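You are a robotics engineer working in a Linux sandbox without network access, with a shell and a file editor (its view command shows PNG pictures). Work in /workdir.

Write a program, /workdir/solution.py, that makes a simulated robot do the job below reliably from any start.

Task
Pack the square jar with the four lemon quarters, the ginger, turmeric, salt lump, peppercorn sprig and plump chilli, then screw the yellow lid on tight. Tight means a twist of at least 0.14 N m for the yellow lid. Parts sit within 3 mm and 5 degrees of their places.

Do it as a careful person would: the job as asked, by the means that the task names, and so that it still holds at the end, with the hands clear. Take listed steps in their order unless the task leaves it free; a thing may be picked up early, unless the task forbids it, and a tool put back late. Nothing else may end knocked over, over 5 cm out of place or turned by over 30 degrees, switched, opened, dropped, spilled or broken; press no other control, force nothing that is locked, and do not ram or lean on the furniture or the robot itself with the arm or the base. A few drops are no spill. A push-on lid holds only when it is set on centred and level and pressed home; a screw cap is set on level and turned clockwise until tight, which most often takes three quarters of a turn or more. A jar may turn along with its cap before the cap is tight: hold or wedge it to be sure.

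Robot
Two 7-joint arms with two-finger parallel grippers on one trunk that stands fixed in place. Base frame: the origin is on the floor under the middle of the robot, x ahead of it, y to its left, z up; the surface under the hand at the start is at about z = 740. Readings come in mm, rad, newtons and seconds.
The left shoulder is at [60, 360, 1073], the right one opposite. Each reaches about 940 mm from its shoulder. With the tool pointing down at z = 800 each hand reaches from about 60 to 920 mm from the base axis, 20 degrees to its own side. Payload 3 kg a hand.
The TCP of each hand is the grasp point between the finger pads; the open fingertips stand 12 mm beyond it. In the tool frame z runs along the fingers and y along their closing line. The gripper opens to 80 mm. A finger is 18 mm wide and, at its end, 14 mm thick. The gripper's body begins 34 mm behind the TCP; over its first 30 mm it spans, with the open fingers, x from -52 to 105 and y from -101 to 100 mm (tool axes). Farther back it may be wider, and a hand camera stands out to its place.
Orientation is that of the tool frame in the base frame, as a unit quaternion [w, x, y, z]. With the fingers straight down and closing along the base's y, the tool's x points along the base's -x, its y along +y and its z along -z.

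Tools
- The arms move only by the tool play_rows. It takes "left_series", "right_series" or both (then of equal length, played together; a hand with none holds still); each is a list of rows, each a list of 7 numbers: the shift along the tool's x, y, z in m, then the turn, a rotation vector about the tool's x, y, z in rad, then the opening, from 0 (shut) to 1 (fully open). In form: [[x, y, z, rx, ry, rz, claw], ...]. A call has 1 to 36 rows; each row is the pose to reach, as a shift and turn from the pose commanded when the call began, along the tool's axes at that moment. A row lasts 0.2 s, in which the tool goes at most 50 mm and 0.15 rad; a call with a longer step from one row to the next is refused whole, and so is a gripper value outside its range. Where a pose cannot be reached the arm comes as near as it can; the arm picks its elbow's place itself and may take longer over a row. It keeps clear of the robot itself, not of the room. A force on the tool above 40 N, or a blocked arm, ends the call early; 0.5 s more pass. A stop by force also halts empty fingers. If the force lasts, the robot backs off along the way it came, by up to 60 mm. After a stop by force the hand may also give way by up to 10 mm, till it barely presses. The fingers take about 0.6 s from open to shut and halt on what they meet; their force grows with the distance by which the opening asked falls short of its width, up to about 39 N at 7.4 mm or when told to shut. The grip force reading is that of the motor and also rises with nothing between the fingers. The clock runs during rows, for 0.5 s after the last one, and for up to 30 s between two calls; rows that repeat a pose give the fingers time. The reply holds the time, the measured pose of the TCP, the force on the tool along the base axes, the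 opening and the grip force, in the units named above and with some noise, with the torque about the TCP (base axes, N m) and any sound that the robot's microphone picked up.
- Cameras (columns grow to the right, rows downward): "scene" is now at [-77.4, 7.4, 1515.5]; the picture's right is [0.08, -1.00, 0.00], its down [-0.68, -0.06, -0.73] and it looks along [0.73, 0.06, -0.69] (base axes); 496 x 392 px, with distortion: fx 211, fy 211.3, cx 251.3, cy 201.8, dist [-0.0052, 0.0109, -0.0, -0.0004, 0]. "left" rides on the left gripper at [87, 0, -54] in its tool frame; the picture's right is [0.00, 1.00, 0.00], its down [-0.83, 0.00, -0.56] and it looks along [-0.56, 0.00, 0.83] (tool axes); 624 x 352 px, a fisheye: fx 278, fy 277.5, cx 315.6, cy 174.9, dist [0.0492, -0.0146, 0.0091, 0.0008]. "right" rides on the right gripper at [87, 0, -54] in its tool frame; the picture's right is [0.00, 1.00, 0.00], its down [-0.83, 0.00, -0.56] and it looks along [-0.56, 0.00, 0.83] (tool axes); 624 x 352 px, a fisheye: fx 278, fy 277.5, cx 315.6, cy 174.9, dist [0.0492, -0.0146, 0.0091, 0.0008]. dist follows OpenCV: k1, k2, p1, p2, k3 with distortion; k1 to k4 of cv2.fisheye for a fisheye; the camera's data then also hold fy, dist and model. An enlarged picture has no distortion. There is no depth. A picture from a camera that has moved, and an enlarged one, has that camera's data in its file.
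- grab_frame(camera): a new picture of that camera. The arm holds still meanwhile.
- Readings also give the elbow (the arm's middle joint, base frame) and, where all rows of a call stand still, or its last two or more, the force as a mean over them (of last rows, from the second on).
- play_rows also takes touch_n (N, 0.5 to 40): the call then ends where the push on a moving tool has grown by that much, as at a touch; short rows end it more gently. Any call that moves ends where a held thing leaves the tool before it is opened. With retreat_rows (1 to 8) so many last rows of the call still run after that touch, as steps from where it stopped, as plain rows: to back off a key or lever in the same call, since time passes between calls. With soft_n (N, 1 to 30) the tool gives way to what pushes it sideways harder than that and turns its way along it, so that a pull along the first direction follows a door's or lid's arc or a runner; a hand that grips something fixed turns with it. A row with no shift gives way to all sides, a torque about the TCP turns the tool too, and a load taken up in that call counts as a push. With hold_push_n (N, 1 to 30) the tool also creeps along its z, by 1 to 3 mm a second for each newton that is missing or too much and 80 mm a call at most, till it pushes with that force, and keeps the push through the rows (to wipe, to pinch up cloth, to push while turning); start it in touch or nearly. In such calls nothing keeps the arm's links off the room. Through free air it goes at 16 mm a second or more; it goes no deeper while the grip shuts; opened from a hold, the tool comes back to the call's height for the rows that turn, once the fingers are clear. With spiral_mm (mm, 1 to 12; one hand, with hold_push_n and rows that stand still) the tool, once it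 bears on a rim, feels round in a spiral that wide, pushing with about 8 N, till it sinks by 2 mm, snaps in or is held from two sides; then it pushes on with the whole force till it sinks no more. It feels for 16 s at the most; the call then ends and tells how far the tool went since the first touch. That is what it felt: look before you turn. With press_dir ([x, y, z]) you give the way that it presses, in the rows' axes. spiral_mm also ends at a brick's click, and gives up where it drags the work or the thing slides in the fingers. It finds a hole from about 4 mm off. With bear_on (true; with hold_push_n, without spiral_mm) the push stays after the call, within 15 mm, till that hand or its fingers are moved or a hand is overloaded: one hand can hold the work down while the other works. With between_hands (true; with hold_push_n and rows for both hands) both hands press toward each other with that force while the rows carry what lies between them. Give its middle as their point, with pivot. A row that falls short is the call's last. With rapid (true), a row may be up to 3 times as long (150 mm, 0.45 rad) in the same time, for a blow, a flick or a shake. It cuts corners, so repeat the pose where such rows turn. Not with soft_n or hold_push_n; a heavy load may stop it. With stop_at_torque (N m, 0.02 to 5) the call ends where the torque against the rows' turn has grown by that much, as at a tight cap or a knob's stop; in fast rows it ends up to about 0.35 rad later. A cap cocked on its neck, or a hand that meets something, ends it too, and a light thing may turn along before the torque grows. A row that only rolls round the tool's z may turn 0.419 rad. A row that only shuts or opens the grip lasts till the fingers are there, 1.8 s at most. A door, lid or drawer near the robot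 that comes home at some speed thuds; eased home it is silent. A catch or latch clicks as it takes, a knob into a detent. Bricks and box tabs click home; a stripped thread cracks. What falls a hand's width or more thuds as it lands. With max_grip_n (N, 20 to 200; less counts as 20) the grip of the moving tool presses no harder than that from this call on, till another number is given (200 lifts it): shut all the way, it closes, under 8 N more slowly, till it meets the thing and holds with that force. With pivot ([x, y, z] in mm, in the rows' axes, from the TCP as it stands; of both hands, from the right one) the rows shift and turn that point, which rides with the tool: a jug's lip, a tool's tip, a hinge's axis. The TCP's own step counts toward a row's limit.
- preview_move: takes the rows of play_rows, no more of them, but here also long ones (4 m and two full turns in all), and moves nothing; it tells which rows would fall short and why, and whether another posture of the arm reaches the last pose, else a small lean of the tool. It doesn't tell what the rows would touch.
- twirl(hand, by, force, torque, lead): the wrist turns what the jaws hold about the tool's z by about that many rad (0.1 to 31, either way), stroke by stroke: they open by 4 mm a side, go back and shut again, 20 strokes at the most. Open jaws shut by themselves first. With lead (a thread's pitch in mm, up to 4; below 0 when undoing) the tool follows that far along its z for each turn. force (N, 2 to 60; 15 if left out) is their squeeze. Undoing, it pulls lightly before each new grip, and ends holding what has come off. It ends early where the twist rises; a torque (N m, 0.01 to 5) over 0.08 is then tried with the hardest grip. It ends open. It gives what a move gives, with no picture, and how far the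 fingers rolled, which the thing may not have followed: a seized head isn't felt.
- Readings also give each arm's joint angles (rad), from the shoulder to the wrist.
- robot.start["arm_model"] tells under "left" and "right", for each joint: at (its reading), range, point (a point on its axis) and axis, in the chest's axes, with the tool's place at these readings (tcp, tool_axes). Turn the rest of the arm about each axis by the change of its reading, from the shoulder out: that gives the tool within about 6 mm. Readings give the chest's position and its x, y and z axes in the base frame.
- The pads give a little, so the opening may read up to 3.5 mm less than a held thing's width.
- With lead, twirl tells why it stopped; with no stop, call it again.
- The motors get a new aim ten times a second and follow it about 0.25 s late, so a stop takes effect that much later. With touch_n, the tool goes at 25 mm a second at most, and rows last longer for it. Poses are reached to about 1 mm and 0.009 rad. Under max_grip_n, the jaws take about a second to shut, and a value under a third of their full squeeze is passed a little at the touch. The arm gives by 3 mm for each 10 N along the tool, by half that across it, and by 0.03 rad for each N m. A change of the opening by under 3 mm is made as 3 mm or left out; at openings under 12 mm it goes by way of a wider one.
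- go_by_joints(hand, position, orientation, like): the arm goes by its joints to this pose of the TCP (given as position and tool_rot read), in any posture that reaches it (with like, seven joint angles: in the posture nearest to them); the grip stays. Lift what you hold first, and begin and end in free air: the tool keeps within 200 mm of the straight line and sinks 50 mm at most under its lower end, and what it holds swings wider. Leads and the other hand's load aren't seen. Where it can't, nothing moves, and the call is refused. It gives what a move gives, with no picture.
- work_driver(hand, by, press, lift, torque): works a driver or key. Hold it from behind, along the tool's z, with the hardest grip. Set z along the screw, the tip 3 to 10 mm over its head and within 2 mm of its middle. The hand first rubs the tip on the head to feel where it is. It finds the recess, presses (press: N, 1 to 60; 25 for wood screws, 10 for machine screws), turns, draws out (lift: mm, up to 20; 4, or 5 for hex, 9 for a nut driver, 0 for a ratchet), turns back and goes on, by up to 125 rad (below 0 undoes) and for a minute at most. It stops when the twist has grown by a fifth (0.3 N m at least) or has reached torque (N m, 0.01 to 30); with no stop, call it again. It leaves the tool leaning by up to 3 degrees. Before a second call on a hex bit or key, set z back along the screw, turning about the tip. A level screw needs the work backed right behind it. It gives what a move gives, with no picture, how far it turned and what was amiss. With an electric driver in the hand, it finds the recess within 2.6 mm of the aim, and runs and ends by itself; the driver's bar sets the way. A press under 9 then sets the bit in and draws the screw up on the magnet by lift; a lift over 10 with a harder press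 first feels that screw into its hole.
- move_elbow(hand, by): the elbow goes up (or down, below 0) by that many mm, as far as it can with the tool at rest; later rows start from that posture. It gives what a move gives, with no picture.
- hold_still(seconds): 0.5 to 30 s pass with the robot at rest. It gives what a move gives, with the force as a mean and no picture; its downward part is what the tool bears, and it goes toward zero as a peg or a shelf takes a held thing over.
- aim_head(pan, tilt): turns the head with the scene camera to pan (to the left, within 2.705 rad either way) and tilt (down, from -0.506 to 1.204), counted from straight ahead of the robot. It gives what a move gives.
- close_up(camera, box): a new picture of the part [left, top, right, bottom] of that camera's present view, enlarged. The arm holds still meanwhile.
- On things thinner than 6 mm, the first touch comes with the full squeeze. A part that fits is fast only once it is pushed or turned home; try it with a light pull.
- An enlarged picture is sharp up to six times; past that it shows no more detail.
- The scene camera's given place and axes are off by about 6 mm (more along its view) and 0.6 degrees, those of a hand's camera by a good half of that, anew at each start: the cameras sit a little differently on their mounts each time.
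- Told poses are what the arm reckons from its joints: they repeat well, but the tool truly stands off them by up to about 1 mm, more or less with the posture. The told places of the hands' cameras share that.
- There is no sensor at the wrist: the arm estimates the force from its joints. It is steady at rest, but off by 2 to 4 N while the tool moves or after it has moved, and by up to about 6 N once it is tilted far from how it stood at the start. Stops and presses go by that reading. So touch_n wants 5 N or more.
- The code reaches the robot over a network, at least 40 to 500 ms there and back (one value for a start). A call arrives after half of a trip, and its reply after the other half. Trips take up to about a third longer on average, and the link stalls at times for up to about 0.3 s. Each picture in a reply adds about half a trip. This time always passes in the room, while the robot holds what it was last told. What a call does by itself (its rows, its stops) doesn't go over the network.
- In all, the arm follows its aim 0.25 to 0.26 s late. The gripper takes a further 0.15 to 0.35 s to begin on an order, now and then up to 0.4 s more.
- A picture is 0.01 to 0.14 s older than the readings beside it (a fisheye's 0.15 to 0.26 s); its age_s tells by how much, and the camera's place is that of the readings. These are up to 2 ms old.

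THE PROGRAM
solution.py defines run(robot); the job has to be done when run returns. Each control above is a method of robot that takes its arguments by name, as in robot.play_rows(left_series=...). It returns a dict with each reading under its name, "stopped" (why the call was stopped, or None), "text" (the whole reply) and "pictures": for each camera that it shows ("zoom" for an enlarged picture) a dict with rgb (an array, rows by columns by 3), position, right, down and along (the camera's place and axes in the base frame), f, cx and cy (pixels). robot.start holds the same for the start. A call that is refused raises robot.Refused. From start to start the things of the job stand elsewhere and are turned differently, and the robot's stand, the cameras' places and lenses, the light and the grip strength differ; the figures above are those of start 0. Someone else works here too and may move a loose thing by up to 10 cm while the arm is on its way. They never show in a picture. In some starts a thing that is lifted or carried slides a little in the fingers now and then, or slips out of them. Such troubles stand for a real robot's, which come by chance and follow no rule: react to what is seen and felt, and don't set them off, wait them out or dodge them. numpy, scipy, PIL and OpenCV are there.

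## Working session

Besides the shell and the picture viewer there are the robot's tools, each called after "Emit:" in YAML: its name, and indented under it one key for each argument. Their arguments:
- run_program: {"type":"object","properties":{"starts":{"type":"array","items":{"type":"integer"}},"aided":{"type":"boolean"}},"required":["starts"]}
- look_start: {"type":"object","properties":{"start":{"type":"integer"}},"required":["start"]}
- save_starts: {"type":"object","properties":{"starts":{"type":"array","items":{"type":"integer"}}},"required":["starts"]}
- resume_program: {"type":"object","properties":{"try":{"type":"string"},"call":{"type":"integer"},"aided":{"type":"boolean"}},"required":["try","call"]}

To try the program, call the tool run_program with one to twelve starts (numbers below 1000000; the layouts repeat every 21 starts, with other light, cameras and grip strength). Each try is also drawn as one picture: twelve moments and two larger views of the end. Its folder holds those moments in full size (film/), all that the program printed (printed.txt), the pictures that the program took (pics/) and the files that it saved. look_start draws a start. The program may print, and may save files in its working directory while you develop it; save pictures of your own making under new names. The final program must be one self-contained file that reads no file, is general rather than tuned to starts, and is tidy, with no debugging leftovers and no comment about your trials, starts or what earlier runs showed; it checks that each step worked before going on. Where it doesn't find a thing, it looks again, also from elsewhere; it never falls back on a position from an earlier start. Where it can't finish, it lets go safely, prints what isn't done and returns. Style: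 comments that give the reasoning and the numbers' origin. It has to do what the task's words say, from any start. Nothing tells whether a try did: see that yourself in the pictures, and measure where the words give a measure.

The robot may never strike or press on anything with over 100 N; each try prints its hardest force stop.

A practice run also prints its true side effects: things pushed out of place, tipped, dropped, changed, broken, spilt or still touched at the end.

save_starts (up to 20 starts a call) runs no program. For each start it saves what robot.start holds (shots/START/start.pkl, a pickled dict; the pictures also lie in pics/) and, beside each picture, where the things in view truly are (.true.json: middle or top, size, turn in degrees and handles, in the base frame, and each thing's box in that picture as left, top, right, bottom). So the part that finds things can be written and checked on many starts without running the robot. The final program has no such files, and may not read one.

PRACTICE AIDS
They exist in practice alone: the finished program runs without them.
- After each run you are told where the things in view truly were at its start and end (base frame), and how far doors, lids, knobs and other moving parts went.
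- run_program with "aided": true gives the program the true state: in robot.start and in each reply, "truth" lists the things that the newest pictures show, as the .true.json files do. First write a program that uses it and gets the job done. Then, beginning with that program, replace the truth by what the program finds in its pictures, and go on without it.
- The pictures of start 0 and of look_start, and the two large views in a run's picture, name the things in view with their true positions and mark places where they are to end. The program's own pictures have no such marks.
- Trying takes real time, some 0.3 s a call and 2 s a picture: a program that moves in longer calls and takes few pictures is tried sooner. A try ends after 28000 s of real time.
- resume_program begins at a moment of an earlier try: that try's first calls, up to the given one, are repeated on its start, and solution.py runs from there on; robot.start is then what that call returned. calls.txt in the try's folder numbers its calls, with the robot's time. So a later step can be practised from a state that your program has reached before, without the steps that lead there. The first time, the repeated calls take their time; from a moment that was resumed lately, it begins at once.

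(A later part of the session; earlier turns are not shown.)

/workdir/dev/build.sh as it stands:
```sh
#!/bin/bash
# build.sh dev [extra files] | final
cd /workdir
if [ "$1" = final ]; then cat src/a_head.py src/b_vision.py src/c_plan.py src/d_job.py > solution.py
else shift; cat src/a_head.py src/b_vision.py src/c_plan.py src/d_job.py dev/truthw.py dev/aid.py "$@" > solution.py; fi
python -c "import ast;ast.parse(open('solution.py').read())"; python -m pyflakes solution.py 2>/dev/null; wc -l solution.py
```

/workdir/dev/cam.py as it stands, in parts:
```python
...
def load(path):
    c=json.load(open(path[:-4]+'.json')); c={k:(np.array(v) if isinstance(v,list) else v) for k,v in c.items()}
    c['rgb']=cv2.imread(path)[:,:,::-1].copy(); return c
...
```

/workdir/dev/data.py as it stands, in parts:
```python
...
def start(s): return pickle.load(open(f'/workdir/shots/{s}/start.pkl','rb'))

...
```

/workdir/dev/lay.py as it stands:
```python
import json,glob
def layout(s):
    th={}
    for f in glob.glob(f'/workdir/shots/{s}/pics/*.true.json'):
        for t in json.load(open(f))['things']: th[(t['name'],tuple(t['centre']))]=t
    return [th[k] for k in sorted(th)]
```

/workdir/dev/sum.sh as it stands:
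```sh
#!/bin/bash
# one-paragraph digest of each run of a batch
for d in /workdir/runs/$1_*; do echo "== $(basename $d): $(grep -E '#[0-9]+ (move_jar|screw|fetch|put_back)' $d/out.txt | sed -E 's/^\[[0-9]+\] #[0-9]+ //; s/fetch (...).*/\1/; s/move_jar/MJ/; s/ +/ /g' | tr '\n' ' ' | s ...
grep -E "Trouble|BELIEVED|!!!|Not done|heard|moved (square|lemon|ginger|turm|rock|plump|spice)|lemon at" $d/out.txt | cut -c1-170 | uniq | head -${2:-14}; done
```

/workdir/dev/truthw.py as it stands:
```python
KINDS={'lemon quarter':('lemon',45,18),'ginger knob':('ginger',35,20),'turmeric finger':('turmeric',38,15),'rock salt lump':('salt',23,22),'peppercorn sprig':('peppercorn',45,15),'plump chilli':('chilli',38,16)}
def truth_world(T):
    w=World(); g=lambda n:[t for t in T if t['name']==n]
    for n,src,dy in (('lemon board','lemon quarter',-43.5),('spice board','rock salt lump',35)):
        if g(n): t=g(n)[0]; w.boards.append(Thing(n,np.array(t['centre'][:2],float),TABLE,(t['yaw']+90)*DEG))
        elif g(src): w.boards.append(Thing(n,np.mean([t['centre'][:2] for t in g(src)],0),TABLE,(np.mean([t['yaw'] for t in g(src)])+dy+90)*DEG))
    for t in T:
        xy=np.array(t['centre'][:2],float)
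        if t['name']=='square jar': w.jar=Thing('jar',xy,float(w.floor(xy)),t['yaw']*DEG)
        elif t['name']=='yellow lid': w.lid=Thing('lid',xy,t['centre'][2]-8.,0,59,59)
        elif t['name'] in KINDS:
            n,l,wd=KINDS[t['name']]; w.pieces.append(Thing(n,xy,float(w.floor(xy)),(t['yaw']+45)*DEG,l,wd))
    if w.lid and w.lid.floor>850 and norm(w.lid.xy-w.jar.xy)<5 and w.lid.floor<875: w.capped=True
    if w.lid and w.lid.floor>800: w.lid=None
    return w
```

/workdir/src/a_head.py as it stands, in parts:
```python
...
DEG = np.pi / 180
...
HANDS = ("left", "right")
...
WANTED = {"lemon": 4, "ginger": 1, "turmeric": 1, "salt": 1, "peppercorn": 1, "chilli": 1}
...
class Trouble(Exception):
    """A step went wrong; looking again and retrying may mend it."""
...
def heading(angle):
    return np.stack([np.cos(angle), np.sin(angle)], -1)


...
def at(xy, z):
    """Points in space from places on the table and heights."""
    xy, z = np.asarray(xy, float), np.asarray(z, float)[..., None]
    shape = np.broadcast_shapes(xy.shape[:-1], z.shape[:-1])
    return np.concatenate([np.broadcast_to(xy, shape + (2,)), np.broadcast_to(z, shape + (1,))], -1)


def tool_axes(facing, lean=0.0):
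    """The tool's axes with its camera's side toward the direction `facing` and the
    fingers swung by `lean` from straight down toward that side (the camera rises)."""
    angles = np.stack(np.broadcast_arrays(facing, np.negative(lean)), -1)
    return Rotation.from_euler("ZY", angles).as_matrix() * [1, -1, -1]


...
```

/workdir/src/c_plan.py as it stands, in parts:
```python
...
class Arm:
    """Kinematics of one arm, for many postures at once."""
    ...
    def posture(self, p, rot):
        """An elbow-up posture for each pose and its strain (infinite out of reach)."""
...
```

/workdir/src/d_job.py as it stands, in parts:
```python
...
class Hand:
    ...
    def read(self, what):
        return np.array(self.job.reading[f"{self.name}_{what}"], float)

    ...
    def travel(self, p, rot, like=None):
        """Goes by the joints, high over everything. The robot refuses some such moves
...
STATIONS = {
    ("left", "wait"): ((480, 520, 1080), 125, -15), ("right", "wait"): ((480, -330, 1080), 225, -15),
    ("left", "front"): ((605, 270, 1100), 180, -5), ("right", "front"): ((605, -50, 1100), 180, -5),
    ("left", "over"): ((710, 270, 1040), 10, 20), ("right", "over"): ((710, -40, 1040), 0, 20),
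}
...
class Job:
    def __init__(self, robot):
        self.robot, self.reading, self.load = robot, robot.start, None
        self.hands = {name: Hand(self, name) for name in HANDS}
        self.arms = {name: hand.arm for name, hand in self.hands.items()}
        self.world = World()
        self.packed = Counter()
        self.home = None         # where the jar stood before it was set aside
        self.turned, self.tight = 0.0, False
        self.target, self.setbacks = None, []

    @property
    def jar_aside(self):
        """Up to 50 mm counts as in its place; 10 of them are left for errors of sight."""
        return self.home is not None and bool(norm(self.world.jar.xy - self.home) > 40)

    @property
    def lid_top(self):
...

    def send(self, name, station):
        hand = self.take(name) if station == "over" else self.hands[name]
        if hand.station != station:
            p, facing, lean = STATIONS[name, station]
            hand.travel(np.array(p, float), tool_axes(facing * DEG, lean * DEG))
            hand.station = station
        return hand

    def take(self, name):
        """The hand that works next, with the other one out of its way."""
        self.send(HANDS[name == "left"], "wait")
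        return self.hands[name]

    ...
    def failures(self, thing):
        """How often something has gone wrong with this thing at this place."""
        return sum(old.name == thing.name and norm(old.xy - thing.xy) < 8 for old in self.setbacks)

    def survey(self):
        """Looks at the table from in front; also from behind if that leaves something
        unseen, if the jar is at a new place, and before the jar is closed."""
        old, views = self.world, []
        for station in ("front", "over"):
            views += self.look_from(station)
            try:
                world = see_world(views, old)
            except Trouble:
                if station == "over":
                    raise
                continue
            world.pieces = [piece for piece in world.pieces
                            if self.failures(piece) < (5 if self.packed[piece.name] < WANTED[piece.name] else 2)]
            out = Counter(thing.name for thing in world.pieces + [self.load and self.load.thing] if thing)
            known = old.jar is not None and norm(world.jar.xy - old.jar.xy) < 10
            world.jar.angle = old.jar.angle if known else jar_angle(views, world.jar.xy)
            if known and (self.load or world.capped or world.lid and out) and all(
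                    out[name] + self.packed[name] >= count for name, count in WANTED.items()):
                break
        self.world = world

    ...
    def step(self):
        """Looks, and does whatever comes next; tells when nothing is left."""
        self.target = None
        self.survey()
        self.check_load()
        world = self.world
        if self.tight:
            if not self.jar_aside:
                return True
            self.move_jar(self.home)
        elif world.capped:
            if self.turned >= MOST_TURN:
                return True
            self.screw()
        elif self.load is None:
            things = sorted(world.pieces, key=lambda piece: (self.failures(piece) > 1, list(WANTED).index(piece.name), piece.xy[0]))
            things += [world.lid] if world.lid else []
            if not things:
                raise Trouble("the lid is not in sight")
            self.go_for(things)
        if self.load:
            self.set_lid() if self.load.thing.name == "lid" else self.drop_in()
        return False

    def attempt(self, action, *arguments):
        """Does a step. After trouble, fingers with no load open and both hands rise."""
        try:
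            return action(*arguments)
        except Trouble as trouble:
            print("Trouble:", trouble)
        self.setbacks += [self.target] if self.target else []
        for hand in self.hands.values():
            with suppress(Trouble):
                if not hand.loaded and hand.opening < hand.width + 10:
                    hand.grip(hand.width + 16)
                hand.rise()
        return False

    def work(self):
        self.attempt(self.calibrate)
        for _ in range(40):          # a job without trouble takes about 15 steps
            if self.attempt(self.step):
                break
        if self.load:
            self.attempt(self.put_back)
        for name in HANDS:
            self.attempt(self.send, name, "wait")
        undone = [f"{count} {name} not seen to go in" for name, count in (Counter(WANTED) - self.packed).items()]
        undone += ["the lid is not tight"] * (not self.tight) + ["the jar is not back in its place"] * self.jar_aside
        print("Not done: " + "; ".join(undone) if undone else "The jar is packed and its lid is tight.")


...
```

```bash
cd /workdir && cat dev/aid.py && cat dev/t5.py && cat dev/res.py && ls runs | tail -20
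```

```text
# ======== development log (truth is only compared, never used)
import pickle, sys, time as _time
LOG=[]; TRUTH={}
np.set_printoptions(precision=1,suppress=True,linewidth=200)
def inside(t):
    j=TRUTH.get('square jar')
    return j and np.hypot(*(np.array(t['centre'])-j[0]['centre'])[:2])<30 and t['centre'][2]<845
def note_truth(job,reply):
    T=reply.get('truth')
    if T is None: return
    for n in {t['name'] for t in T}:
        new=[t for t in T if t['name']==n]
        if n!='lemon quarter':
            o=TRUTH.get(n)
            if o and not (n in KINDS and inside(new[0])) and np.linalg.norm(np.array(o[0]['centre'])-new[0]['centre'])>2.5 and (not job.load or KINDS.get(n,('lid',))[0]!=job.load.thing.name):
                print('   [%.0f] moved'%job.reading['time_s'],n,o[0]['centre'],'->',new[0]['centre'],'yaw',o[0]['yaw'],new[0]['yaw'],'tilt',new[0]['tilt'])
            TRUTH[n]=new
        else:
            old=TRUTH.get(n,[])
            for t in new:
                if len(old)==4 and not inside(t) and min(np.linalg.norm(np.array(o['centre'])-t['centre']) for o in old)>2.5 and not job.load: print('   [%.0f] lemon at'%job.reading['time_s'],t['centre'],'tilt',t['tilt'])
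            TRUTH[n]=new
def err(t):
    n={'jar':'square jar','lid':'yellow lid',**{v[0]:k for k,v in KINDS.items()}}[t.name]
    if n not in TRUTH: return '%s %s'%(t.name[:3],t.xy)
    c=min(TRUTH[n],key=lambda c:norm(c['centre'][:2]-t.xy)); e=norm(c['centre'][:2]-t.xy)
    return '%s %.1f'%(t.name[:3],e)+('/%.0f'%(wrap(t.angle-c['yaw']*DEG,np.pi/2)/DEG) if t.name=='jar' else '')+(' !!!%s'%t.xy if e>8 else '')
_call=Job.call
def call(self,control,**kw):
    r=_call(self,control,**kw)
    ex=[l for l in r['text'].split('\n') if 'heard' in l or 'reach' in l]
    names=[];f=sys._getframe(1)
    while f and len(names)<5: names.append(f.f_code.co_name); f=f.f_back
    if r['stopped'] or (ex and not(ex==['heard: thud'] and 'drop_in' in names and 'grip' in names)): print('   [%.0f]'%r.get('time_s',0),control,names[1:4],(r['stopped'] or '').replace('the force on the tool changed by as much as was asked','touch')[:70],ex)
    if control in('grab_frame','close_up'):
        note_truth(self,r)
        for k,pic in r['pictures'].items():
            pic=dict(pic); pic['rgb']=cv2.imencode('.png',np.ascontiguousarray(pic['rgb']))[1]; h=self.hands[kw['camera']]
            LOG.append(dict(pic=pic,cam=kw['camera'],kind=k,tags=names,truth=r.get('truth'),all={k:list(v) for k,v in TRUTH.items()},reading={k:v for k,v in self.reading.items() if k not in('pictures','truth','text','arm_model')},station=h.station,cal=(h.mount,h.tilt),load=self.load.thing.name if self.load else None))
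    return r
Job.call=call
def wrapm(name,before=None,after=None):
    f=getattr(Job,name)
    def g(self,*a):
        if before: print('[%.0f] #%d'%(self.reading['time_s'],len(LOG)),name,*before(self,*a))
        r=f(self,*a)
        if after: print('      ',name,*after(self,r,*a))
        return r
    setattr(Job,name,g)
wrapm('fetch',lambda s,t,p:(t.name,t.xy,p.hand,'facing %.0f lean %.0f cost %.1f'%(p.facing/DEG,p.lean/DEG,p.cost)),lambda s,r,t,p:('width',s.hands[p.hand].width,'force',s.hands[p.hand].read('gripper_force')))
wrapm('move_jar',lambda s,spot:(s.world.jar.xy,spot))
wrapm('put_back',lambda s:())
wrapm('screw',lambda s:())
wrapm('calibrate',None,lambda s,r:[(h.mount,h.tilt/DEG) for h in s.hands.values()])
wrapm('confirm',None,lambda s,r,v,t:(err(r),'doubt %.2f'%r.doubt,'BELIEVED'*(r is t)))
wrapm('survey',None,lambda s,r:('#%d'%len(LOG),'capped'*s.world.capped,' | '.join(err(t) for t in [s.world.jar,s.world.lid]+s.world.pieces if t),'boards',['%.2f'%b.doubt for b in s.world.boards],'jar %.2f'%s.world.jar.doubt))
_held=find_held_lid
def find_held_lid(v,aim,lean):
    r=_held(v,aim,lean); print('held lid',r[0]-aim,'%.1f'%((r[1]-lean)/DEG)); return r
wrapm('seat',None,lambda s,r,h,p,rot:(h.p-p,))
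_play=Hand.play
def play(self,steps,**k):
    r=_play(self,steps,**k)
    if 'stop_at_torque' in k: print('   turned %.0f torque %.2f'%(self.job.turned/DEG+10,self.read('ft_torque')[2]),r,self.p,self.read('force'),self.width)
    return r
Hand.play=play
def main(job): job.work()
def run(robot):
    OUT=open('out.txt','w',buffering=1); keep=sys.stdout; sys.stdout=OUT; t0=_time.process_time()
    try:
        job=make(robot); note_truth(job,robot.start)
        main(job)
        print('end',job.reading['time_s'],'cpu %.0f'%(_time.process_time()-t0),[(t['name'][:6],t['centre'][2]) for v in TRUTH.values() for t in v if t['name'] in KINDS])
    finally:
        OUT.close(); sys.stdout=keep
        pickle.dump(LOG,open('log.pkl','wb'))
make=Job
import pickle,time,sys
from multiprocessing import Pool
sys.path.insert(0,'/workdir/dev')
from lay import layout
exec(open('/workdir/src/a_head.py').read()+open('/workdir/src/c_plan.py').read()+open('/workdir/dev/truthw.py').read())
np.set_printoptions(precision=0,suppress=True,linewidth=160)
def choose_step(A,w,things,c):
    p=choose_grip(A,w,things[0],c); return p,(None if p else choose_spot(A,w,things,c))
def do(s):
    t0=time.process_time()
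    d=pickle.load(open(f'/workdir/shots/{s}/start.pkl','rb')); A={h:Arm(h,d) for h in HANDS}
    w=truth_world(layout(s)); out=['%d %s %.0f:'%(s,w.jar.xy,w.jar.angle/DEG)]
    for _ in range(16):
        things=sorted(w.pieces,key=lambda p:(list(WANTED).index(p.name),p.xy[0]))+[w.lid]
        pose,spot=choose_step(A,w,things,False); t=things[0]
        if not pose and spot is None: pose,spot=choose_step(A,w,things,True); out.append('cramped')
        if spot is not None: out.append('JAR%s+%d'%(spot,path_height(w,spot)-TABLE)); w.jar.xy=spot; continue
        out.append(t.name[0] if pose else 'FAIL')
        if t is w.lid:
            out.append('lean %.0f hold %s'%(pose.lean/DEG,[round(p.facing/DEG) for p in holding_poses(A['right'],w,w.jar.xy)])); break
        w.pieces=[p for p in w.pieces if p is not t]
    return ' '.join(out)+' cpu %.0f'%(time.process_time()-t0)
if __name__=='__main__':
    with Pool(2) as p: print('\n'.join(p.map(do,range(21),1)))

# ======== resume harness: RES=dict(cal=..., load=...) is set by the experiment file
exec_model=None
def make(robot):
    robot.start.update(MODEL)
    global find_mount
    find_mount=lambda v:None
    robot.start['pictures']={h:robot.grab_frame(camera=h)['pictures'][h] for h in HANDS}
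    job=Job(robot)
    for h,(m,t) in CAL.items():
        hand=job.hands[h]; hand.mount,hand.tilt=np.array(m),np.array(t)*DEG; hand.opening=0.0 if hand.holds else hand.width
        for (n,st),(p,_,_) in STATIONS.items():
            if n==h and norm(hand.p-p)<5: hand.station=st
    job.calibrate=lambda:None
    return job
def peek(job,tag,cam='left',names=('square jar','yellow lid')):
    T=job.robot.grab_frame(camera=cam)['truth']
    print('PEEK',tag,[(t['name'][:9],t['centre'],t['yaw'],t['tilt']) for t in T if t['name'] in names]); return {t['name']:t for t in T}
038_start55
038_start56
038_start57
038_start58
038_start59
039_start1007
039_start1016
039_start1020
039_start60
039_start61
039_start62
039_start63
039_start64
039_start65
039_start66
039_start67
039_start68
040_start63
041_start63
042_start63
```

```bash
cd /workdir && export OMP_NUM_THREADS=1 OPENBLAS_NUM_THREADS=1 && cat > dev/t6.py <<'EOF'
import pickle
exec(open('/workdir/src/a_head.py').read()+open('/workdir/src/c_plan.py').read()+open('/workdir/src/d_job.py').read())
np.set_printoptions(precision=2,suppress=True,linewidth=160)
for s in (0,1003,1011,1050):
    d=pickle.load(open(f'/workdir/shots/{s}/start.pkl','rb')); A={h:Arm(h,d) for h in HANDS}
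    for (n,st),(p,f,l) in STATIONS.items():
        P=np.array(p,float)+at(40*heading(np.arange(8)*np.pi/4),0)
        q,c=A[n].posture(P,tool_axes(np.full(8,f*DEG),l*DEG))
        print(s,n,st,c)
EOF
python dev/t6.py
```

```text
0 left wait [0.01 0.01 0.01 0.01 0.01 0.01 0.01 0.01]
0 right wait [0.01 0.01 0.01 0.01 0.03 0.01 0.01 0.01]
0 left front [0. 0. 0. 0. 0. 0. 0. 0.]
0 right front [0. 0. 0. 0. 0. 0. 0. 0.]
0 left over [0.   0.   0.   0.   0.01 0.01 0.01 0.01]
0 right over [0.01 0.01 0.01 0.01 0.01 0.01 0.01 0.01]
1003 left wait [0.01 0.01 0.01 0.01 0.01 0.01 0.01 0.01]
1003 right wait [0.01 0.01 0.01 0.01 0.03 0.01 0.01 0.01]
1003 left front [0. 0. 0. 0. 0. 0. 0. 0.]
1003 right front [0. 0. 0. 0. 0. 0. 0. 0.]
1003 left over [0.   0.   0.   0.   0.01 0.01 0.01 0.01]
1003 right over [0.01 0.01 0.01 0.01 0.01 0.01 0.01 0.01]
1011 left wait [0.01 0.01 0.01 0.01 0.01 0.01 0.01 0.01]
1011 right wait [0.01 0.01 0.01 0.01 0.03 0.01 0.01 0.01]
1011 left front [0. 0. 0. 0. 0. 0. 0. 0.]
1011 right front [0. 0. 0. 0. 0. 0. 0. 0.]
1011 left over [0.   0.   0.   0.   0.01 0.01 0.01 0.01]
1011 right over [0.01 0.01 0.01 0.01 0.01 0.01 0.01 0.01]
1050 left wait [0.01 0.01 0.01 0.01 0.01 0.01 0.01 0.01]
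1050 right wait [0.01 0.01 0.01 0.01 0.03 0.01 0.01 0.01]
1050 left front [0. 0. 0. 0. 0. 0. 0. 0.]
1050 right front [0. 0. 0. 0. 0. 0. 0. 0.]
1050 left over [0.   0.   0.   0.   0.01 0.01 0.01 0.01]
1050 right over [0.01 0.01 0.01 0.01 0.01 0.01 0.01 0.01]
```

```bash
cd /workdir && python - <<'EOF'
import re
p='src/d_job.py'; s=open(p).read()
s=s.replace('''        self.target, self.setbacks = None, []

''','''        self.target, self.setbacks = None, []
        self.troubles = 0        # since the last step that went well

    @property
    def missing(self):
        return Counter(WANTED) - self.packed

''')
s=s.replace('''    def send(self, name, station):
        hand = self.take(name) if station == "over" else self.hands[name]
        if hand.station != station:
            p, facing, lean = STATIONS[name, station]
            hand.travel(np.array(p, float), tool_axes(facing * DEG, lean * DEG))
''','''    def send(self, name, station):
        """Takes a hand to a station; after trouble, 40 mm off it, each time another way."""
        hand = self.take(name) if station == "over" else self.hands[name]
        if hand.station != station:
            p, facing, lean = STATIONS[name, station]
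            aside = 40 * heading(self.troubles * 140 * DEG) * (self.troubles > 0)
            hand.travel(p + at(aside, 0), tool_axes(facing * DEG, lean * DEG))
''')
s=s.replace('''            world.pieces = [piece for piece in world.pieces
                            if self.failures(piece) < (5 if self.packed[piece.name] < WANTED[piece.name] else 2)]
''','''            world.pieces = [piece for piece in world.pieces if self.failures(piece) < (5 if self.missing[piece.name] else 2)]
''')
s=s.replace('''            if known and (self.load or world.capped or world.lid and out) and all(
                    out[name] + self.packed[name] >= count for name, count in WANTED.items()):
''','''            if known and (self.load or world.capped or world.lid and out) and out >= self.missing:
''')
s=s.replace('''        elif self.load is None:
            things =''','''        elif self.load is None:
            if self.missing and not world.pieces and self.troubles < 3:
                raise Trouble(f"not in sight: {', '.join(self.missing)}")
            things =''')
s=s.replace('''        try:
            return action(*arguments)
        except Trouble as trouble:
            print("Trouble:", trouble)
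        self.setbacks += [self.target] if self.target else []
        for hand in self.hands.values():
''','''        try:
            done, self.troubles = action(*arguments), 0
            return done
        except Trouble as trouble:
            print("Trouble:", trouble)
        self.troubles += 1
        self.setbacks += [self.target] if self.target else []
        for hand in self.hands.values():
            if hand.station != "wait":
                hand.station = None
''')
s=s.replace('''for name, count in (Counter(WANTED) - self.packed).items()]''','''for name, count in self.missing.items()]''')
open(p,'w').write(s)
EOF
python --version; dev/build.sh dev; for s in 1090 52 50 70 82 85 87 92 102 73 91 103; do echo -n "$s:$((s%21)) "; done
```

```text
Python 3.13.15
1352 solution.py
1090:19 52:10 50:8 70:7 82:19 85:1 87:3 92:8 102:18 73:10 91:7 103:19 
```

Emit:
run_program:
  starts: [1090,52,50,70,82,85,87,92,102,73,91,103]
  aided: true

```text
start 1090: the program ran to its end; ended at 875 s after 356 calls; force stops 0; side effects: none; picture: runs/043_start1090/film.png
truly, at the start (base frame, mm): square jar middle [801.0, 111.0, 804.0], turned -90.0 degrees; lemon quarter middle [717.0, 290.0, 759.0], turned -55.0 degrees; lemon quarter middle [709.0, 210.0, 759.0], turned -30.0 degrees; lemon quarter middle [813.0, 286.0, 759.0], turned -38.0 degrees; lemon quarter middle [806.0, 211.0, 759.0], turned -63.0 degrees; ginger knob middle [715.0, 1.0, 759.0], turned -56.0 degrees; turmeric finger middle [712.0, -83.0, 758.0], turned -41.0 degrees; rock salt lump middle [775.0, -47.0, 759.0], turned -131.0 degrees; peppercorn sprig middle [838.0, -7.0, 757.0], turned -46.0 degrees; plump chilli middle [830.0, -103.0, 757.0], turned -48.0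 degrees; yellow lid middle [696.0, 117.0, 748.0], turned -82.0 degrees; lemon board middle [763.0, 255.0, 745.0], turned -90.0 degrees; spice board middle [776.0, -46.0, 745.0], turned -96.0 degrees
truly, at the end (base frame, mm): square jar middle [807.0, 117.0, 804.0], turned -93.0 degrees; yellow lid middle [807.0, 117.0, 863.0], turned -85.0 degrees

start 52: the program ran to its end; ended at 811 s after 304 calls; force stops 0; side effects: none; picture: runs/043_start52/film.png
truly, at the start (base frame, mm): square jar middle [769.0, 114.0, 804.0], turned -79.0 degrees; lemon quarter middle [768.0, 328.0, 759.0], turned -62.0 degrees; lemon quarter middle [750.0, 249.0, 759.0], turned -37.0 degrees; lemon quarter middle [863.0, 311.0, 759.0], turned -45.0 degrees; lemon quarter middle [847.0, 238.0, 759.0], turned -70.0 degrees; ginger knob middle [654.0, 0.0, 759.0], turned -47.0 degrees; turmeric finger middle [664.0, -83.0, 758.0], turned -32.0 degrees; rock salt lump middle [721.0, -39.0, 759.0], turned -122.0 degrees; peppercorn sprig middle [778.0, 10.0, 757.0], turned -37.0 degrees; plump chilli middle [784.0, -86.0, 757.0], turned -40.0 degrees; yellow lid middle [646.0, 114.0, 748.0], turned -84.0 degrees; spice board middle [722.0, -38.0, 745.0], turned -87.0 degrees; lemon board middle [809.0, 287.0, 745.0], turned -97.0 degrees
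truly, at the end (base frame, mm): square jar middle [769.0, 112.0, 804.0], turned -81.0 degrees; yellow lid middle [769.0, 112.0, 863.0], turned -86.0 degrees

start 50: the program ran to its end; ended at 737 s after 340 calls; force stops 0; side effects: none; picture: runs/043_start50/film.png
truly, at the start (base frame, mm): square jar middle [797.0, 115.0, 804.0], turned -68.0 degrees; lemon quarter middle [710.0, 353.0, 759.0], turned -85.0 degrees; lemon quarter middle [663.0, 288.0, 759.0], turned -60.0 degrees; lemon quarter middle [791.0, 300.0, 759.0], turned -68.0 degrees; lemon quarter middle [747.0, 239.0, 759.0], turned -93.0 degrees; ginger knob middle [691.0, 2.0, 759.0], turned -65.0 degrees; turmeric finger middle [675.0, -81.0, 758.0], turned -50.0 degrees; rock salt lump middle [743.0, -56.0, 759.0], turned -140.0 degrees; peppercorn sprig middle [812.0, -26.0, 757.0], turned -55.0 degrees; plump chilli middle [788.0, -120.0, 757.0], turned -58.0 degrees; yellow lid middle [707.0, 123.0, 748.0], turned -87.0 degrees; spice board middle [744.0, -55.0, 745.0], turned -105.0 degrees; lemon board middle [732.0, 300.0, 745.0], turned -120.0 degrees
truly, at the end (base frame, mm): square jar middle [794.0, 107.0, 804.0], turned -72.0 degrees; yellow lid middle [794.0, 107.0, 863.0], turned -135.0 degrees

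start 70: the program ran to its end; ended at 712 s after 304 calls; force stops 0; side effects: none; picture: runs/043_start70/film.png
truly, at the start (base frame, mm): square jar middle [776.0, 138.0, 804.0], turned -83.0 degrees; lemon quarter middle [710.0, 333.0, 759.0], turned -28.0 degrees; lemon quarter middle [739.0, 258.0, 759.0], turned -3.0 degrees; lemon quarter middle [799.0, 372.0, 759.0], turned -11.0 degrees; lemon quarter middle [826.0, 302.0, 759.0], turned -36.0 degrees; ginger knob middle [624.0, 12.0, 759.0], turned -51.0 degrees; turmeric finger middle [628.0, -72.0, 758.0], turned -36.0 degrees; rock salt lump middle [688.0, -30.0, 759.0], turned -126.0 degrees; peppercorn sprig middle [747.0, 16.0, 757.0], turned -41.0 degrees; plump chilli middle [748.0, -81.0, 757.0], turned -43.0 degrees; yellow lid middle [660.0, 120.0, 748.0], turned -89.0 degrees; spice board middle [689.0, -29.0, 745.0], turned -91.0 degrees; lemon board middle [767.0, 322.0, 745.0], turned -63.0 degrees
truly, at the end (base frame, mm): square jar middle [778.0, 138.0, 804.0], turned -83.0 degrees; yellow lid middle [778.0, 138.0, 863.0], turned -88.0 degrees

start 82: the program ran to its end; ended at 887 s after 377 calls; force stops 0; side effects: none; picture: runs/043_start82/film.png
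truly, at the start (base frame, mm): square jar middle [801.0, 111.0, 804.0], turned -90.0 degrees; lemon quarter middle [717.0, 290.0, 759.0], turned -55.0 degrees; lemon quarter middle [709.0, 210.0, 759.0], turned -30.0 degrees; lemon quarter middle [813.0, 286.0, 759.0], turned -38.0 degrees; lemon quarter middle [806.0, 211.0, 759.0], turned -63.0 degrees; ginger knob middle [715.0, 1.0, 759.0], turned -56.0 degrees; turmeric finger middle [712.0, -83.0, 758.0], turned -41.0 degrees; rock salt lump middle [775.0, -47.0, 759.0], turned -131.0 degrees; peppercorn sprig middle [838.0, -7.0, 757.0], turned -46.0 degrees; plump chilli middle [830.0, -103.0, 757.0], turned -48.0 degrees; yellow lid middle [696.0, 117.0, 748.0], turned -82.0 degrees; lemon board middle [763.0, 255.0, 745.0], turned -90.0 degrees; spice board middle [776.0, -46.0, 745.0], turned -96.0 degrees
truly, at the end (base frame, mm): square jar middle [803.0, 114.0, 804.0], turned -92.0 degrees; yellow lid middle [803.0, 114.0, 863.0], turned -71.0 degrees

start 85: the program ran to its end; ended at 826 s after 360 calls; force stops 0; side effects: none; picture: runs/043_start85/film.png
truly, at the start (base frame, mm): square jar middle [808.0, 74.0, 804.0], turned -70.0 degrees; lemon quarter middle [720.0, 379.0, 759.0], turned -73.0 degrees; lemon quarter middle [688.0, 305.0, 759.0], turned -48.0 degrees; lemon quarter middle [810.0, 345.0, 759.0], turned -56.0 degrees; lemon quarter middle [781.0, 275.0, 759.0], turned -81.0 degrees; ginger knob middle [752.0, -40.0, 759.0], turned -50.0 degrees; turmeric finger middle [757.0, -123.0, 758.0], turned -35.0 degrees; rock salt lump middle [817.0, -82.0, 759.0], turned -125.0 degrees; peppercorn sprig middle [876.0, -36.0, 757.0],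 turned -40.0 degrees; plump chilli middle [877.0, -133.0, 757.0], turned -43.0 degrees; yellow lid middle [647.0, 57.0, 748.0], turned -63.0 degrees; spice board middle [817.0, -81.0, 745.0], turned -90.0 degrees
truly, at the end (base frame, mm): square jar middle [809.0, 107.0, 804.0], turned -71.0 degrees; yellow lid middle [809.0, 107.0, 863.0], turned -65.0 degrees

start 87: the program ran to its end; ended at 816 s after 304 calls; force stops 0; side effects: none; picture: runs/043_start87/film.png
truly, at the start (base frame, mm): square jar middle [763.0, 105.0, 804.0], turned -70.0 degrees; lemon quarter middle [728.0, 329.0, 759.0], turned -50.0 degrees; lemon quarter middle [727.0, 249.0, 759.0], turned -25.0 degrees; lemon quarter middle [825.0, 332.0, 759.0], turned -33.0 degrees; lemon quarter middle [824.0, 257.0, 759.0], turned -58.0 degrees; ginger knob middle [684.0, -49.0, 759.0], turned -48.0 degrees; turmeric finger middle [692.0, -132.0, 758.0], turned -33.0 degrees; rock salt lump middle [750.0, -89.0, 759.0], turned -123.0 degrees; peppercorn sprig middle [807.0, -41.0, 757.0], turned -38.0 degrees; plump chilli middle [812.0, -138.0, 757.0], turned -41.0 degrees; yellow lid middle [627.0, 135.0, 748.0], turned -81.0 degrees; lemon board middle [777.0, 298.0, 745.0], turned -85.0 degrees; spice board middle [751.0, -88.0, 745.0], turned -88.0 degrees
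truly, at the end (base frame, mm): square jar middle [761.0, 106.0, 804.0], turned -71.0 degrees; yellow lid middle [761.0, 106.0, 863.0], turned -96.0 degrees

start 92: the program ran to its end; ended at 784 s after 332 calls; force stops 0; side effects: none; picture: runs/043_start92/film.png
truly, at the start (base frame, mm): square jar middle [797.0, 115.0, 804.0], turned -68.0 degrees; lemon quarter middle [710.0, 353.0, 759.0], turned -85.0 degrees; lemon quarter middle [663.0, 287.0, 759.0], turned -60.0 degrees; lemon quarter middle [791.0, 300.0, 759.0], turned -68.0 degrees; lemon quarter middle [747.0, 239.0, 759.0], turned -93.0 degrees; ginger knob middle [691.0, 1.0, 759.0], turned -65.0 degrees; turmeric finger middle [675.0, -81.0, 758.0], turned -50.0 degrees; rock salt lump middle [743.0, -56.0, 759.0], turned -140.0 degrees; peppercorn sprig middle [812.0, -27.0, 757.0], turned -55.0 degrees; plump chilli middle [788.0, -121.0, 757.0], turned -58.0 degrees; yellow lid middle [707.0, 123.0, 748.0], turned -87.0 degrees; lemon board middle [732.0, 299.0, 745.0], turned -120.0 degrees; spice board middle [744.0, -55.0, 745.0], turned -105.0 degrees
truly, at the end (base frame, mm): square jar middle [792.0, 109.0, 804.0], turned -70.0 degrees; yellow lid middle [792.0, 109.0, 863.0], turned -104.0 degrees

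start 102: the program ran to its end; ended at 741 s after 335 calls; force stops 0; side effects: none; picture: runs/043_start102/film.png
truly, at the start (base frame, mm): square jar middle [794.0, 133.0, 804.0], turned -79.0 degrees; lemon quarter middle [649.0, 337.0, 759.0], turned -26.0 degrees; lemon quarter middle [681.0, 263.0, 759.0], turned -1.0 degrees; lemon quarter middle [735.0, 380.0, 759.0], turned -9.0 degrees; lemon quarter middle [766.0, 311.0, 759.0], turned -34.0 degrees; ginger knob middle [726.0, 0.0, 759.0], turned -68.0 degrees; turmeric finger middle [706.0, -81.0, 758.0], turned -53.0 degrees; rock salt lump middle [775.0, -60.0, 759.0], turned -143.0 degrees; peppercorn sprig middle [845.0, -33.0, 757.0], turned -58.0 degrees; plump chilli middle [818.0, -126.0, 757.0], turned -60.0 degrees; yellow lid middle [679.0, 147.0, 748.0], turned -82.0 degrees; spice board middle [776.0, -59.0, 745.0], turned -108.0 degrees; lemon board middle [706.0, 329.0, 745.0], turned -61.0 degrees
truly, at the end (base frame, mm): square jar middle [810.0, 124.0, 804.0], turned -80.0 degrees; yellow lid middle [810.0, 124.0, 863.0], turned -67.0 degrees; lemon board middle [706.0, 329.0, 745.0], turned -61.0 degrees

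start 73: the program ran to its end; ended at 750 s after 305 calls; force stops 0; side effects: none; picture: runs/043_start73/film.png
truly, at the start (base frame, mm): square jar middle [769.0, 114.0, 804.0], turned -79.0 degrees; lemon quarter middle [768.0, 328.0, 759.0], turned -62.0 degrees; lemon quarter middle [750.0, 250.0, 759.0], turned -37.0 degrees; lemon quarter middle [863.0, 312.0, 759.0], turned -45.0 degrees; lemon quarter middle [847.0, 238.0, 759.0], turned -70.0 degrees; ginger knob middle [654.0, 1.0, 759.0], turned -47.0 degrees; turmeric finger middle [664.0, -83.0, 758.0], turned -32.0 degrees; rock salt lump middle [721.0, -38.0, 759.0], turned -122.0 degrees; peppercorn sprig middle [778.0, 11.0, 757.0], turned -37.0 degrees; plump chilli middle [784.0, -86.0, 757.0], turned -40.0 degrees; yellow lid middle [646.0, 114.0, 748.0], turned -84.0 degrees; spice board middle [722.0, -37.0, 745.0], turned -87.0 degrees
truly, at the end (base frame, mm): square jar middle [772.0, 118.0, 804.0], turned -77.0 degrees; yellow lid middle [772.0, 118.0, 863.0], turned -85.0 degrees

start 91: the program ran to its end; ended at 811 s after 327 calls; force stops 0; side effects: none; picture: runs/043_start91/film.png
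truly, at the start (base frame, mm): square jar middle [776.0, 138.0, 804.0], turned -83.0 degrees; lemon quarter middle [710.0, 333.0, 759.0], turned -28.0 degrees; lemon quarter middle [739.0, 258.0, 759.0], turned -3.0 degrees; lemon quarter middle [799.0, 372.0, 759.0], turned -11.0 degrees; lemon quarter middle [826.0, 302.0, 759.0], turned -36.0 degrees; ginger knob middle [624.0, 12.0, 759.0], turned -51.0 degrees; turmeric finger middle [628.0, -72.0, 758.0], turned -36.0 degrees; rock salt lump middle [688.0, -31.0, 759.0], turned -126.0 degrees; peppercorn sprig middle [747.0, 15.0, 757.0], turned -41.0 degrees; plump chilli middle [748.0, -82.0, 757.0], turned -43.0 degrees; yellow lid middle [660.0, 120.0, 748.0], turned -89.0 degrees; spice board middle [689.0, -30.0, 745.0], turned -91.0 degrees; lemon board middle [767.0, 322.0, 745.0], turned -63.0 degrees
truly, at the end (base frame, mm): square jar middle [753.0, 123.0, 804.0], turned -83.0 degrees; yellow lid middle [753.0, 123.0, 863.0], turned -103.0 degrees

start 103: the program ran to its end; ended at 839 s after 359 calls; force stops 0; side effects: none; picture: runs/043_start103/film.png
truly, at the start (base frame, mm): square jar middle [801.0, 111.0, 804.0], turned -90.0 degrees; lemon quarter middle [717.0, 290.0, 759.0], turned -55.0 degrees; lemon quarter middle [709.0, 210.0, 759.0], turned -30.0 degrees; lemon quarter middle [813.0, 286.0, 759.0], turned -38.0 degrees; lemon quarter middle [806.0, 211.0, 759.0], turned -63.0 degrees; ginger knob middle [715.0, 1.0, 759.0], turned -56.0 degrees; turmeric finger middle [712.0, -83.0, 758.0], turned -41.0 degrees; rock salt lump middle [775.0, -47.0, 759.0], turned -131.0 degrees; peppercorn sprig middle [838.0, -7.0, 757.0], turned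 -46.0 degrees; plump chilli middle [830.0, -103.0, 757.0], turned -48.0 degrees; yellow lid middle [696.0, 117.0, 748.0], turned -82.0 degrees; lemon board middle [763.0, 255.0, 745.0], turned -90.0 degrees; spice board middle [776.0, -46.0, 745.0], turned -96.0 degrees
truly, at the end (base frame, mm): square jar middle [794.0, 116.0, 804.0], turned -92.0 degrees; yellow lid middle [794.0, 116.0, 863.0], turned -83.0 degrees
```

```bash
cd /workdir && dev/sum.sh 043
```

```text
== 043_start102: llllgin tur sal pep chi MJ [794.6 132.8] [808. 124.] lid screw  | turned 380 torque -0.04 | [ 1.   0.  -1.1] -2.6   seat [ 0.3 -0.2 0.2] 
   [498] moved square jar [794.0, 133.0, 804.0] -> [810.0, 125.0, 804.0] yaw -79.0 -79.0 tilt 0
== 043_start103: llllgin tur sal MJ [799.8 110.3] [808. 124.] pep chi MJ [808.4 124. ] [792. 116.] lid screw  | turned 390 torque 0.19  | [-0.2  0.  -0.3] -1.6   seat [-0. 0.5 0.1] 
   [417] moved square jar [801.0, 111.0, 804.0] -> [809.0, 125.0, 804.0] yaw -90.0 -90.0 tilt 0
   [579] moved square jar [809.0, 125.0, 804.0] -> [794.0, 117.0, 804.0] yaw -90.0 -90.0 tilt 0
== 043_start1090: llllgin tur sal MJ [801.4 110.5] [808. 124.] pep chi MJ [809.2 122.8] [808. 116.] lid screw  | turned 380 torque -0.02 | [-0.   0.  -0.8] -1.9   seat [0.1 0.4 0.6] 
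   [430] moved square jar [801.0, 111.0, 804.0] -> [809.0, 124.0, 804.0] yaw -90.0 -90.0 tilt 0
   [603] moved square jar [809.0, 124.0, 804.0] -> [809.0, 116.0, 804.0] yaw -90.0 -90.0 tilt 0
== 043_start50: llllgin tur sal pep chi MJ [798.2 112.2] [792. 108.] lid screw  | turned 420 torque -0.09 | [-0.3  0.  -1.2] -1.1   seat [-0.3 -0.1 0.2] 
   [485] moved square jar [797.0, 115.0, 804.0] -> [793.0, 108.0, 804.0] yaw -68.0 -68.0 tilt 0
== 043_start52: llllgin tur sal pep chi lid screw  | turned 380 torque -0.05 | [ 1.5  0.  -2.4] -0.7   seat [-0.3 -0. 0.4] 
   [259] moved lemon board [810.0, 287.0, 745.0] -> [809.0, 283.0, 745.0] yaw -97.0 -97.0 tilt 0
== 043_start70: llllgin tur sal pep chi lid screw  | turned 380 torque -0.21 | [ 2.5  0.  -1.1] 3.3   seat [0.3 0.1 0. ] 
== 043_start73: llllgin tur sal pep chi lid screw  | turned 370 torque 0.03  | [ 2.9  0.  -3.1] -2.3   seat [-3.5 4.7 4.2] 
   [562] moved square jar [769.0, 114.0, 804.0] -> [766.0, 118.0, 804.0] yaw -79.0 -64.0 tilt 0
   [736] moved square jar [766.0, 118.0, 804.0] -> [772.0, 118.0, 804.0] yaw -64.0 -77.0 tilt 0
== 043_start82: llllgin tur sal MJ [798.8 111.1] [816. 124.] pep chi MJ [816.4 124.8] [800. 116.] lid lid screw  | turned 380 torque -0.06 | [ 1.1  0.  -1.5] -0.4   seat [0.9 0.3 0.2] 
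   [409] moved ginger knob [820.0, 110.0, 776.0] -> [836.0, 124.0, 776.0] yaw 41.0 41.0 tilt 55
   [409] moved square jar [801.0, 111.0, 804.0] -> [818.0, 125.0, 804.0] yaw -90.0 -90.0 tilt 0
   [570] moved square jar [818.0, 125.0, 804.0] -> [802.0, 115.0, 804.0] yaw -90.0 -90.0 tilt 0
Trouble: the fingers missed the lid
== 043_start85: llllgin tur sal MJ [807.3 72.9] [800. 92.] pep chi MJ [800.6 89.9] [808. 108.] lid screw  | turned 380 torque -0.02 | [ 1.4  0.  -1.3] -0.7   seat [0.6 0. 0.5] 
   [406] moved square jar [808.0, 74.0, 804.0] -> [800.0, 91.0, 804.0] yaw -70.0 -70.0 tilt 0
   [569] moved square jar [800.0, 91.0, 804.0] -> [809.0, 107.0, 804.0] yaw -70.0 -70.0 tilt 0
== 043_start87: llllgin tur sal pep chi lid screw  | turned 380 torque -0.10 | [ 0.8  0.  -1.4] -1.3   seat [-0.1 0.3 0.5] 
== 043_start91: llllgin tur sal pep chi MJ [776. 138.] [752. 124.] lid screw  | turned 380 torque -0.14 | [ 0.6  0.  -1.6] -1.1   seat [-0.1 -0.8 0.1] 
   [549] moved rock salt lump [766.0, 143.0, 782.0] -> [742.0, 129.0, 782.0] yaw -72.0 -72.0 tilt 70
   [549] moved ginger knob [760.0, 130.0, 762.0] -> [735.0, 116.0, 762.0] yaw -108.0 -107.0 tilt 75
   [549] moved square jar [776.0, 138.0, 804.0] -> [752.0, 124.0, 804.0] yaw -83.0 -83.0 tilt 0
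== 043_start92: llllgin tur sal pep chi MJ [797.1 114. ] [792. 108.] lid screw  | turned 380 torque 0.14  | [-0.4  0.  -1.3] -1.3   seat [-0.8 -0.3 0. ] 
   [531] moved square jar [797.0, 115.0, 804.0] -> [794.0, 110.0, 804.0] yaw -68.0 -68.0 tilt 0
```

```bash
cd /workdir/runs && grep -v '   turned' 043_start73/out.txt | tail -22 | cut -c1-220; grep '   turned' 043_start73/out.txt | cut -c1-120 | head -45; echo; echo ==82; grep -v '   turned' 043_start82/out.txt | tail -28 | cut -c1-220
```

```text
       confirm jar 1.1/-11 doubt 0.33 
       survey #46  jar 0.8/1 | lid 0.7 boards ['0.11', '0.08'] jar 0.48
[495] #46 fetch lid [645.7 113.4] left facing 30 lean 0 cost 0.0
       confirm lid 0.8 doubt 0.14 
       fetch width 57.8 force 27.1
held lid [ 2.9  0.  -3.1] -2.3
       confirm jar 1.8/-11 doubt 0.39 
   [535] play_rows ['play', 'slide', 'seat'] stopped in row 18 (left hand): touch; the commanded pose now lies on t []
       seat [-3.5  4.7  4.2]
   [562] moved square jar [769.0, 114.0, 804.0] -> [766.0, 118.0, 804.0] yaw -79.0 -64.0 tilt 0
   [562] moved yellow lid [769.0, 114.0, 952.0] -> [766.0, 117.0, 867.0] yaw -88.0 -87.0 tilt 0
       survey #51 capped jar 3.4/-14 boards ['0.15', '0.14'] jar 0.00
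[565] #51 screw
       confirm lid 1.3 doubt 0.15 
       confirm lid 1.9 doubt 0.24 
   [712] play_rows ['play', 'stroke', 'screw'] stopped in row 5 (left hand): the torque grew by the amount asked; the []
   [719] play_rows ['play', 'stroke', 'screw'] stopped in row 3 (left hand): the torque grew by the amount asked; the []
   [736] moved square jar [766.0, 118.0, 804.0] -> [772.0, 118.0, 804.0] yaw -64.0 -77.0 tilt 0
   [736] moved yellow lid [766.0, 118.0, 867.0] -> [772.0, 118.0, 863.0] yaw -87.0 -85.0 tilt 0
       survey #55 capped jar 1.6/-1 boards ['0.07', '0.22'] jar 0.00
The jar is packed and its lid is tight.
end 750.0 cpu 82 [('lemon ', 754.0), ('lemon ', 758.0), ('lemon ', 769.0), ('rock s', 776.0), ('ginger', 770.0), ('turmer', 775.0), ('pepper', 796.0), ('plump ', 802.0)]
   turned 10 torque 0.03 False [767.  116.7 874.6] [-0.1  2.2  0.3] 58.1
   turned 20 torque 0.01 False [766.9 116.7 874.6] [-0.4  2.7 -0.4] 58.1
   turned 30 torque -0.07 False [766.8 116.9 874.5] [ 0.1  1.7 -0.5] 58.1
   turned 40 torque 0.02 False [767.  116.6 874.8] [-0.3  1.7 -0.4] 58.1
   turned 50 torque 0.05 False [767.  116.8 874.7] [ 0.7  1.8 -0.7] 58.1
   turned 60 torque 0.05 False [766.9 116.7 874.5] [0.1 2.4 0.5] 58.1
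   turned 70 torque 0.07 False [766.9 116.6 874.6] [-0.5  2.4 -1. ] 58.1
   turned 80 torque 0.04 False [766.9 116.5 874.5] [ 0.   3.3 -0.6] 58.1
   turned 90 torque -0.05 False [766.5 116.4 873.9] [ 0.9  0.4 -1.1] 58.1
   turned 100 torque -0.01 False [766.5 116.4 873.8] [-0.1  0.9  0.8] 58.1
   turned 110 torque 0.07 False [766.6 116.4 873.8] [-0.1  0.6  0.5] 58.1
   turned 120 torque 0.01 False [766.6 116.3 873.7] [ 0.4  2.3 -0.5] 58.1
   turned 130 torque -0.09 False [766.6 116.2 873.6] [-0.8  3.   0.3] 58.1
   turned 140 torque 0.00 False [766.6 116.3 873.6] [-1.6  3.1 -0.6] 58.1
   turned 150 torque -0.08 False [766.5 116.7 873.4] [-0.2  3.1 -0.6] 58.1
   turned 160 torque -0.04 False [766.4 116.8 873.4] [ 0.3  3.3 -0.3] 58.1
   turned 170 torque 0.05 False [766.6 117.2 873.9] [ 0.7 -0.8  0.3] 58.1
   turned 180 torque -0.02 False [766.6 117.2 873.8] [ 0.5 -0.8  0.5] 58.1
   turned 190 torque 0.04 False [766.6 117.1 873.7] [ 0.  -0.7 -1. ] 58.1
   turned 200 torque 0.05 False [766.6 117.2 873.6] [ 0.5 -0.5 -0.7] 58.1
   turned 210 torque -0.17 False [766.6 117.1 873.5] [-0.3 -0.9 -0.6] 58.1
   turned 220 torque 0.03 False [766.6 117.2 873.4] [0.6 0.4 0.2] 58.1
   turned 230 torque 0.04 False [766.8 116.8 873.9] [ 0.1  0.9 -1. ] 58.1
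   turned 240 torque -0.02 False [766.7 117.2 873.3] [ 0.3  1.9 -1.8] 58.1
   turned 250 torque -0.06 False [767.  117.1 872.2] [ 0.3  1.3 -0.8] 57.8
   turned 260 torque -0.06 False [766.9 117.1 872.1] [-0.7  0.5 -1.2] 57.8
   turned 270 torque -0.06 False [767. 117. 872.] [0.4 0.7 0.2] 57.8
   turned 280 torque -0.03 False [767.  117.2 872.1] [0.6 0.3 0.1] 57.8
   turned 290 torque 0.04 False [767.  117.  872.1] [ 0.2  0.6 -0.7] 57.8
   turned 300 torque 0.00 False [766.9 117.  871.9] [0.1 0.5 0. ] 57.8
   turned 310 torque 0.05 False [767.  116.9 872.1] [-0.3  1.5 -0.1] 57.8
   turned 320 torque -0.09 False [767.1 116.8 872. ] [ 0.7  2.6 -0.4] 57.8
   turned 330 torque 0.10 False [766.1 116.6 872. ] [-0.4 -0.8 -0.3] 57.4
   turned 340 torque 0.21 False [766.3 116.6 872. ] [0.7 0.4 0.2] 57.4
   turned 350 torque 0.14 False [766.7 116.9 872.1] [ 0.6  1.1 -0.6] 57.4
   turned 360 torque -0.05 True [766.9 117.  872.6] [ 2.5  0.6 -0.9] 57.4
   turned 370 torque 0.03 True [767.9 116.4 871.9] [ 1.3  0.6 -0.4] 57.8

==82
       survey #49  jar 1.6/3 | lid 1.9 boards ['0.10', '0.14'] jar 0.54
[536] #49 move_jar [816.4 124.8] [800. 116.]
       confirm jar 1.2/0 doubt 0.44 
   [570] moved square jar [818.0, 125.0, 804.0] -> [802.0, 115.0, 804.0] yaw -90.0 -90.0 tilt 0
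       survey #54  jar 1.0/3 | lid 1.9 boards ['0.10', '0.06'] jar 0.54
[592] #54 fetch lid [695.8 115.1] left facing 150 lean 0 cost 0.0
       confirm lid 1.2 doubt 0.08 
Trouble: the fingers missed the lid
   [627] moved yellow lid [696.0, 117.0, 748.0] -> [626.0, 132.0, 748.0] yaw -82.0 -85.0 tilt 0
       survey #59  jar 1.0/3 | lid 1.1 boards ['0.12', '0.05'] jar 0.53
[648] #59 fetch lid [625.9 130.9] left facing 345 lean 0 cost 0.0
       confirm lid 0.7 doubt 0.07 
       fetch width 57.7 force 28.3
held lid [ 1.1  0.  -1.5] -0.4
       confirm jar 0.7/0 doubt 0.48 
   [687] play_rows ['play', 'slide', 'seat'] stopped in row 21 (left hand): touch; the commanded pose now lies on t []
       seat [0.9 0.3 0.2]
   [696] moved yellow lid [801.0, 115.0, 956.0] -> [803.0, 116.0, 867.0] yaw -70.0 -70.0 tilt 0
       survey #64 capped jar 2.9/3 boards ['0.08', '0.08'] jar 0.00
[699] #64 screw
       confirm lid 0.8 doubt 0.22 
       confirm lid 0.8 doubt 0.26 
   [850] play_rows ['play', 'stroke', 'screw'] stopped in row 3 (left hand): the torque grew by the amount asked; the []
   [857] play_rows ['play', 'stroke', 'screw'] stopped in row 4 (left hand): the torque grew by the amount asked; the []
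   [874] moved yellow lid [803.0, 115.0, 867.0] -> [803.0, 114.0, 863.0] yaw -70.0 -71.0 tilt 0
       survey #68 capped jar 4.7/5 boards ['0.08', '0.13'] jar 0.00
The jar is packed and its lid is tight.
end 887.1 cpu 110 [('plump ', 801.0), ('ginger', 776.0), ('pepper', 801.0), ('lemon ', 755.0), ('lemon ', 758.0), ('lemon ', 762.0), ('turmer', 777.0), ('rock s', 783.0)]
```

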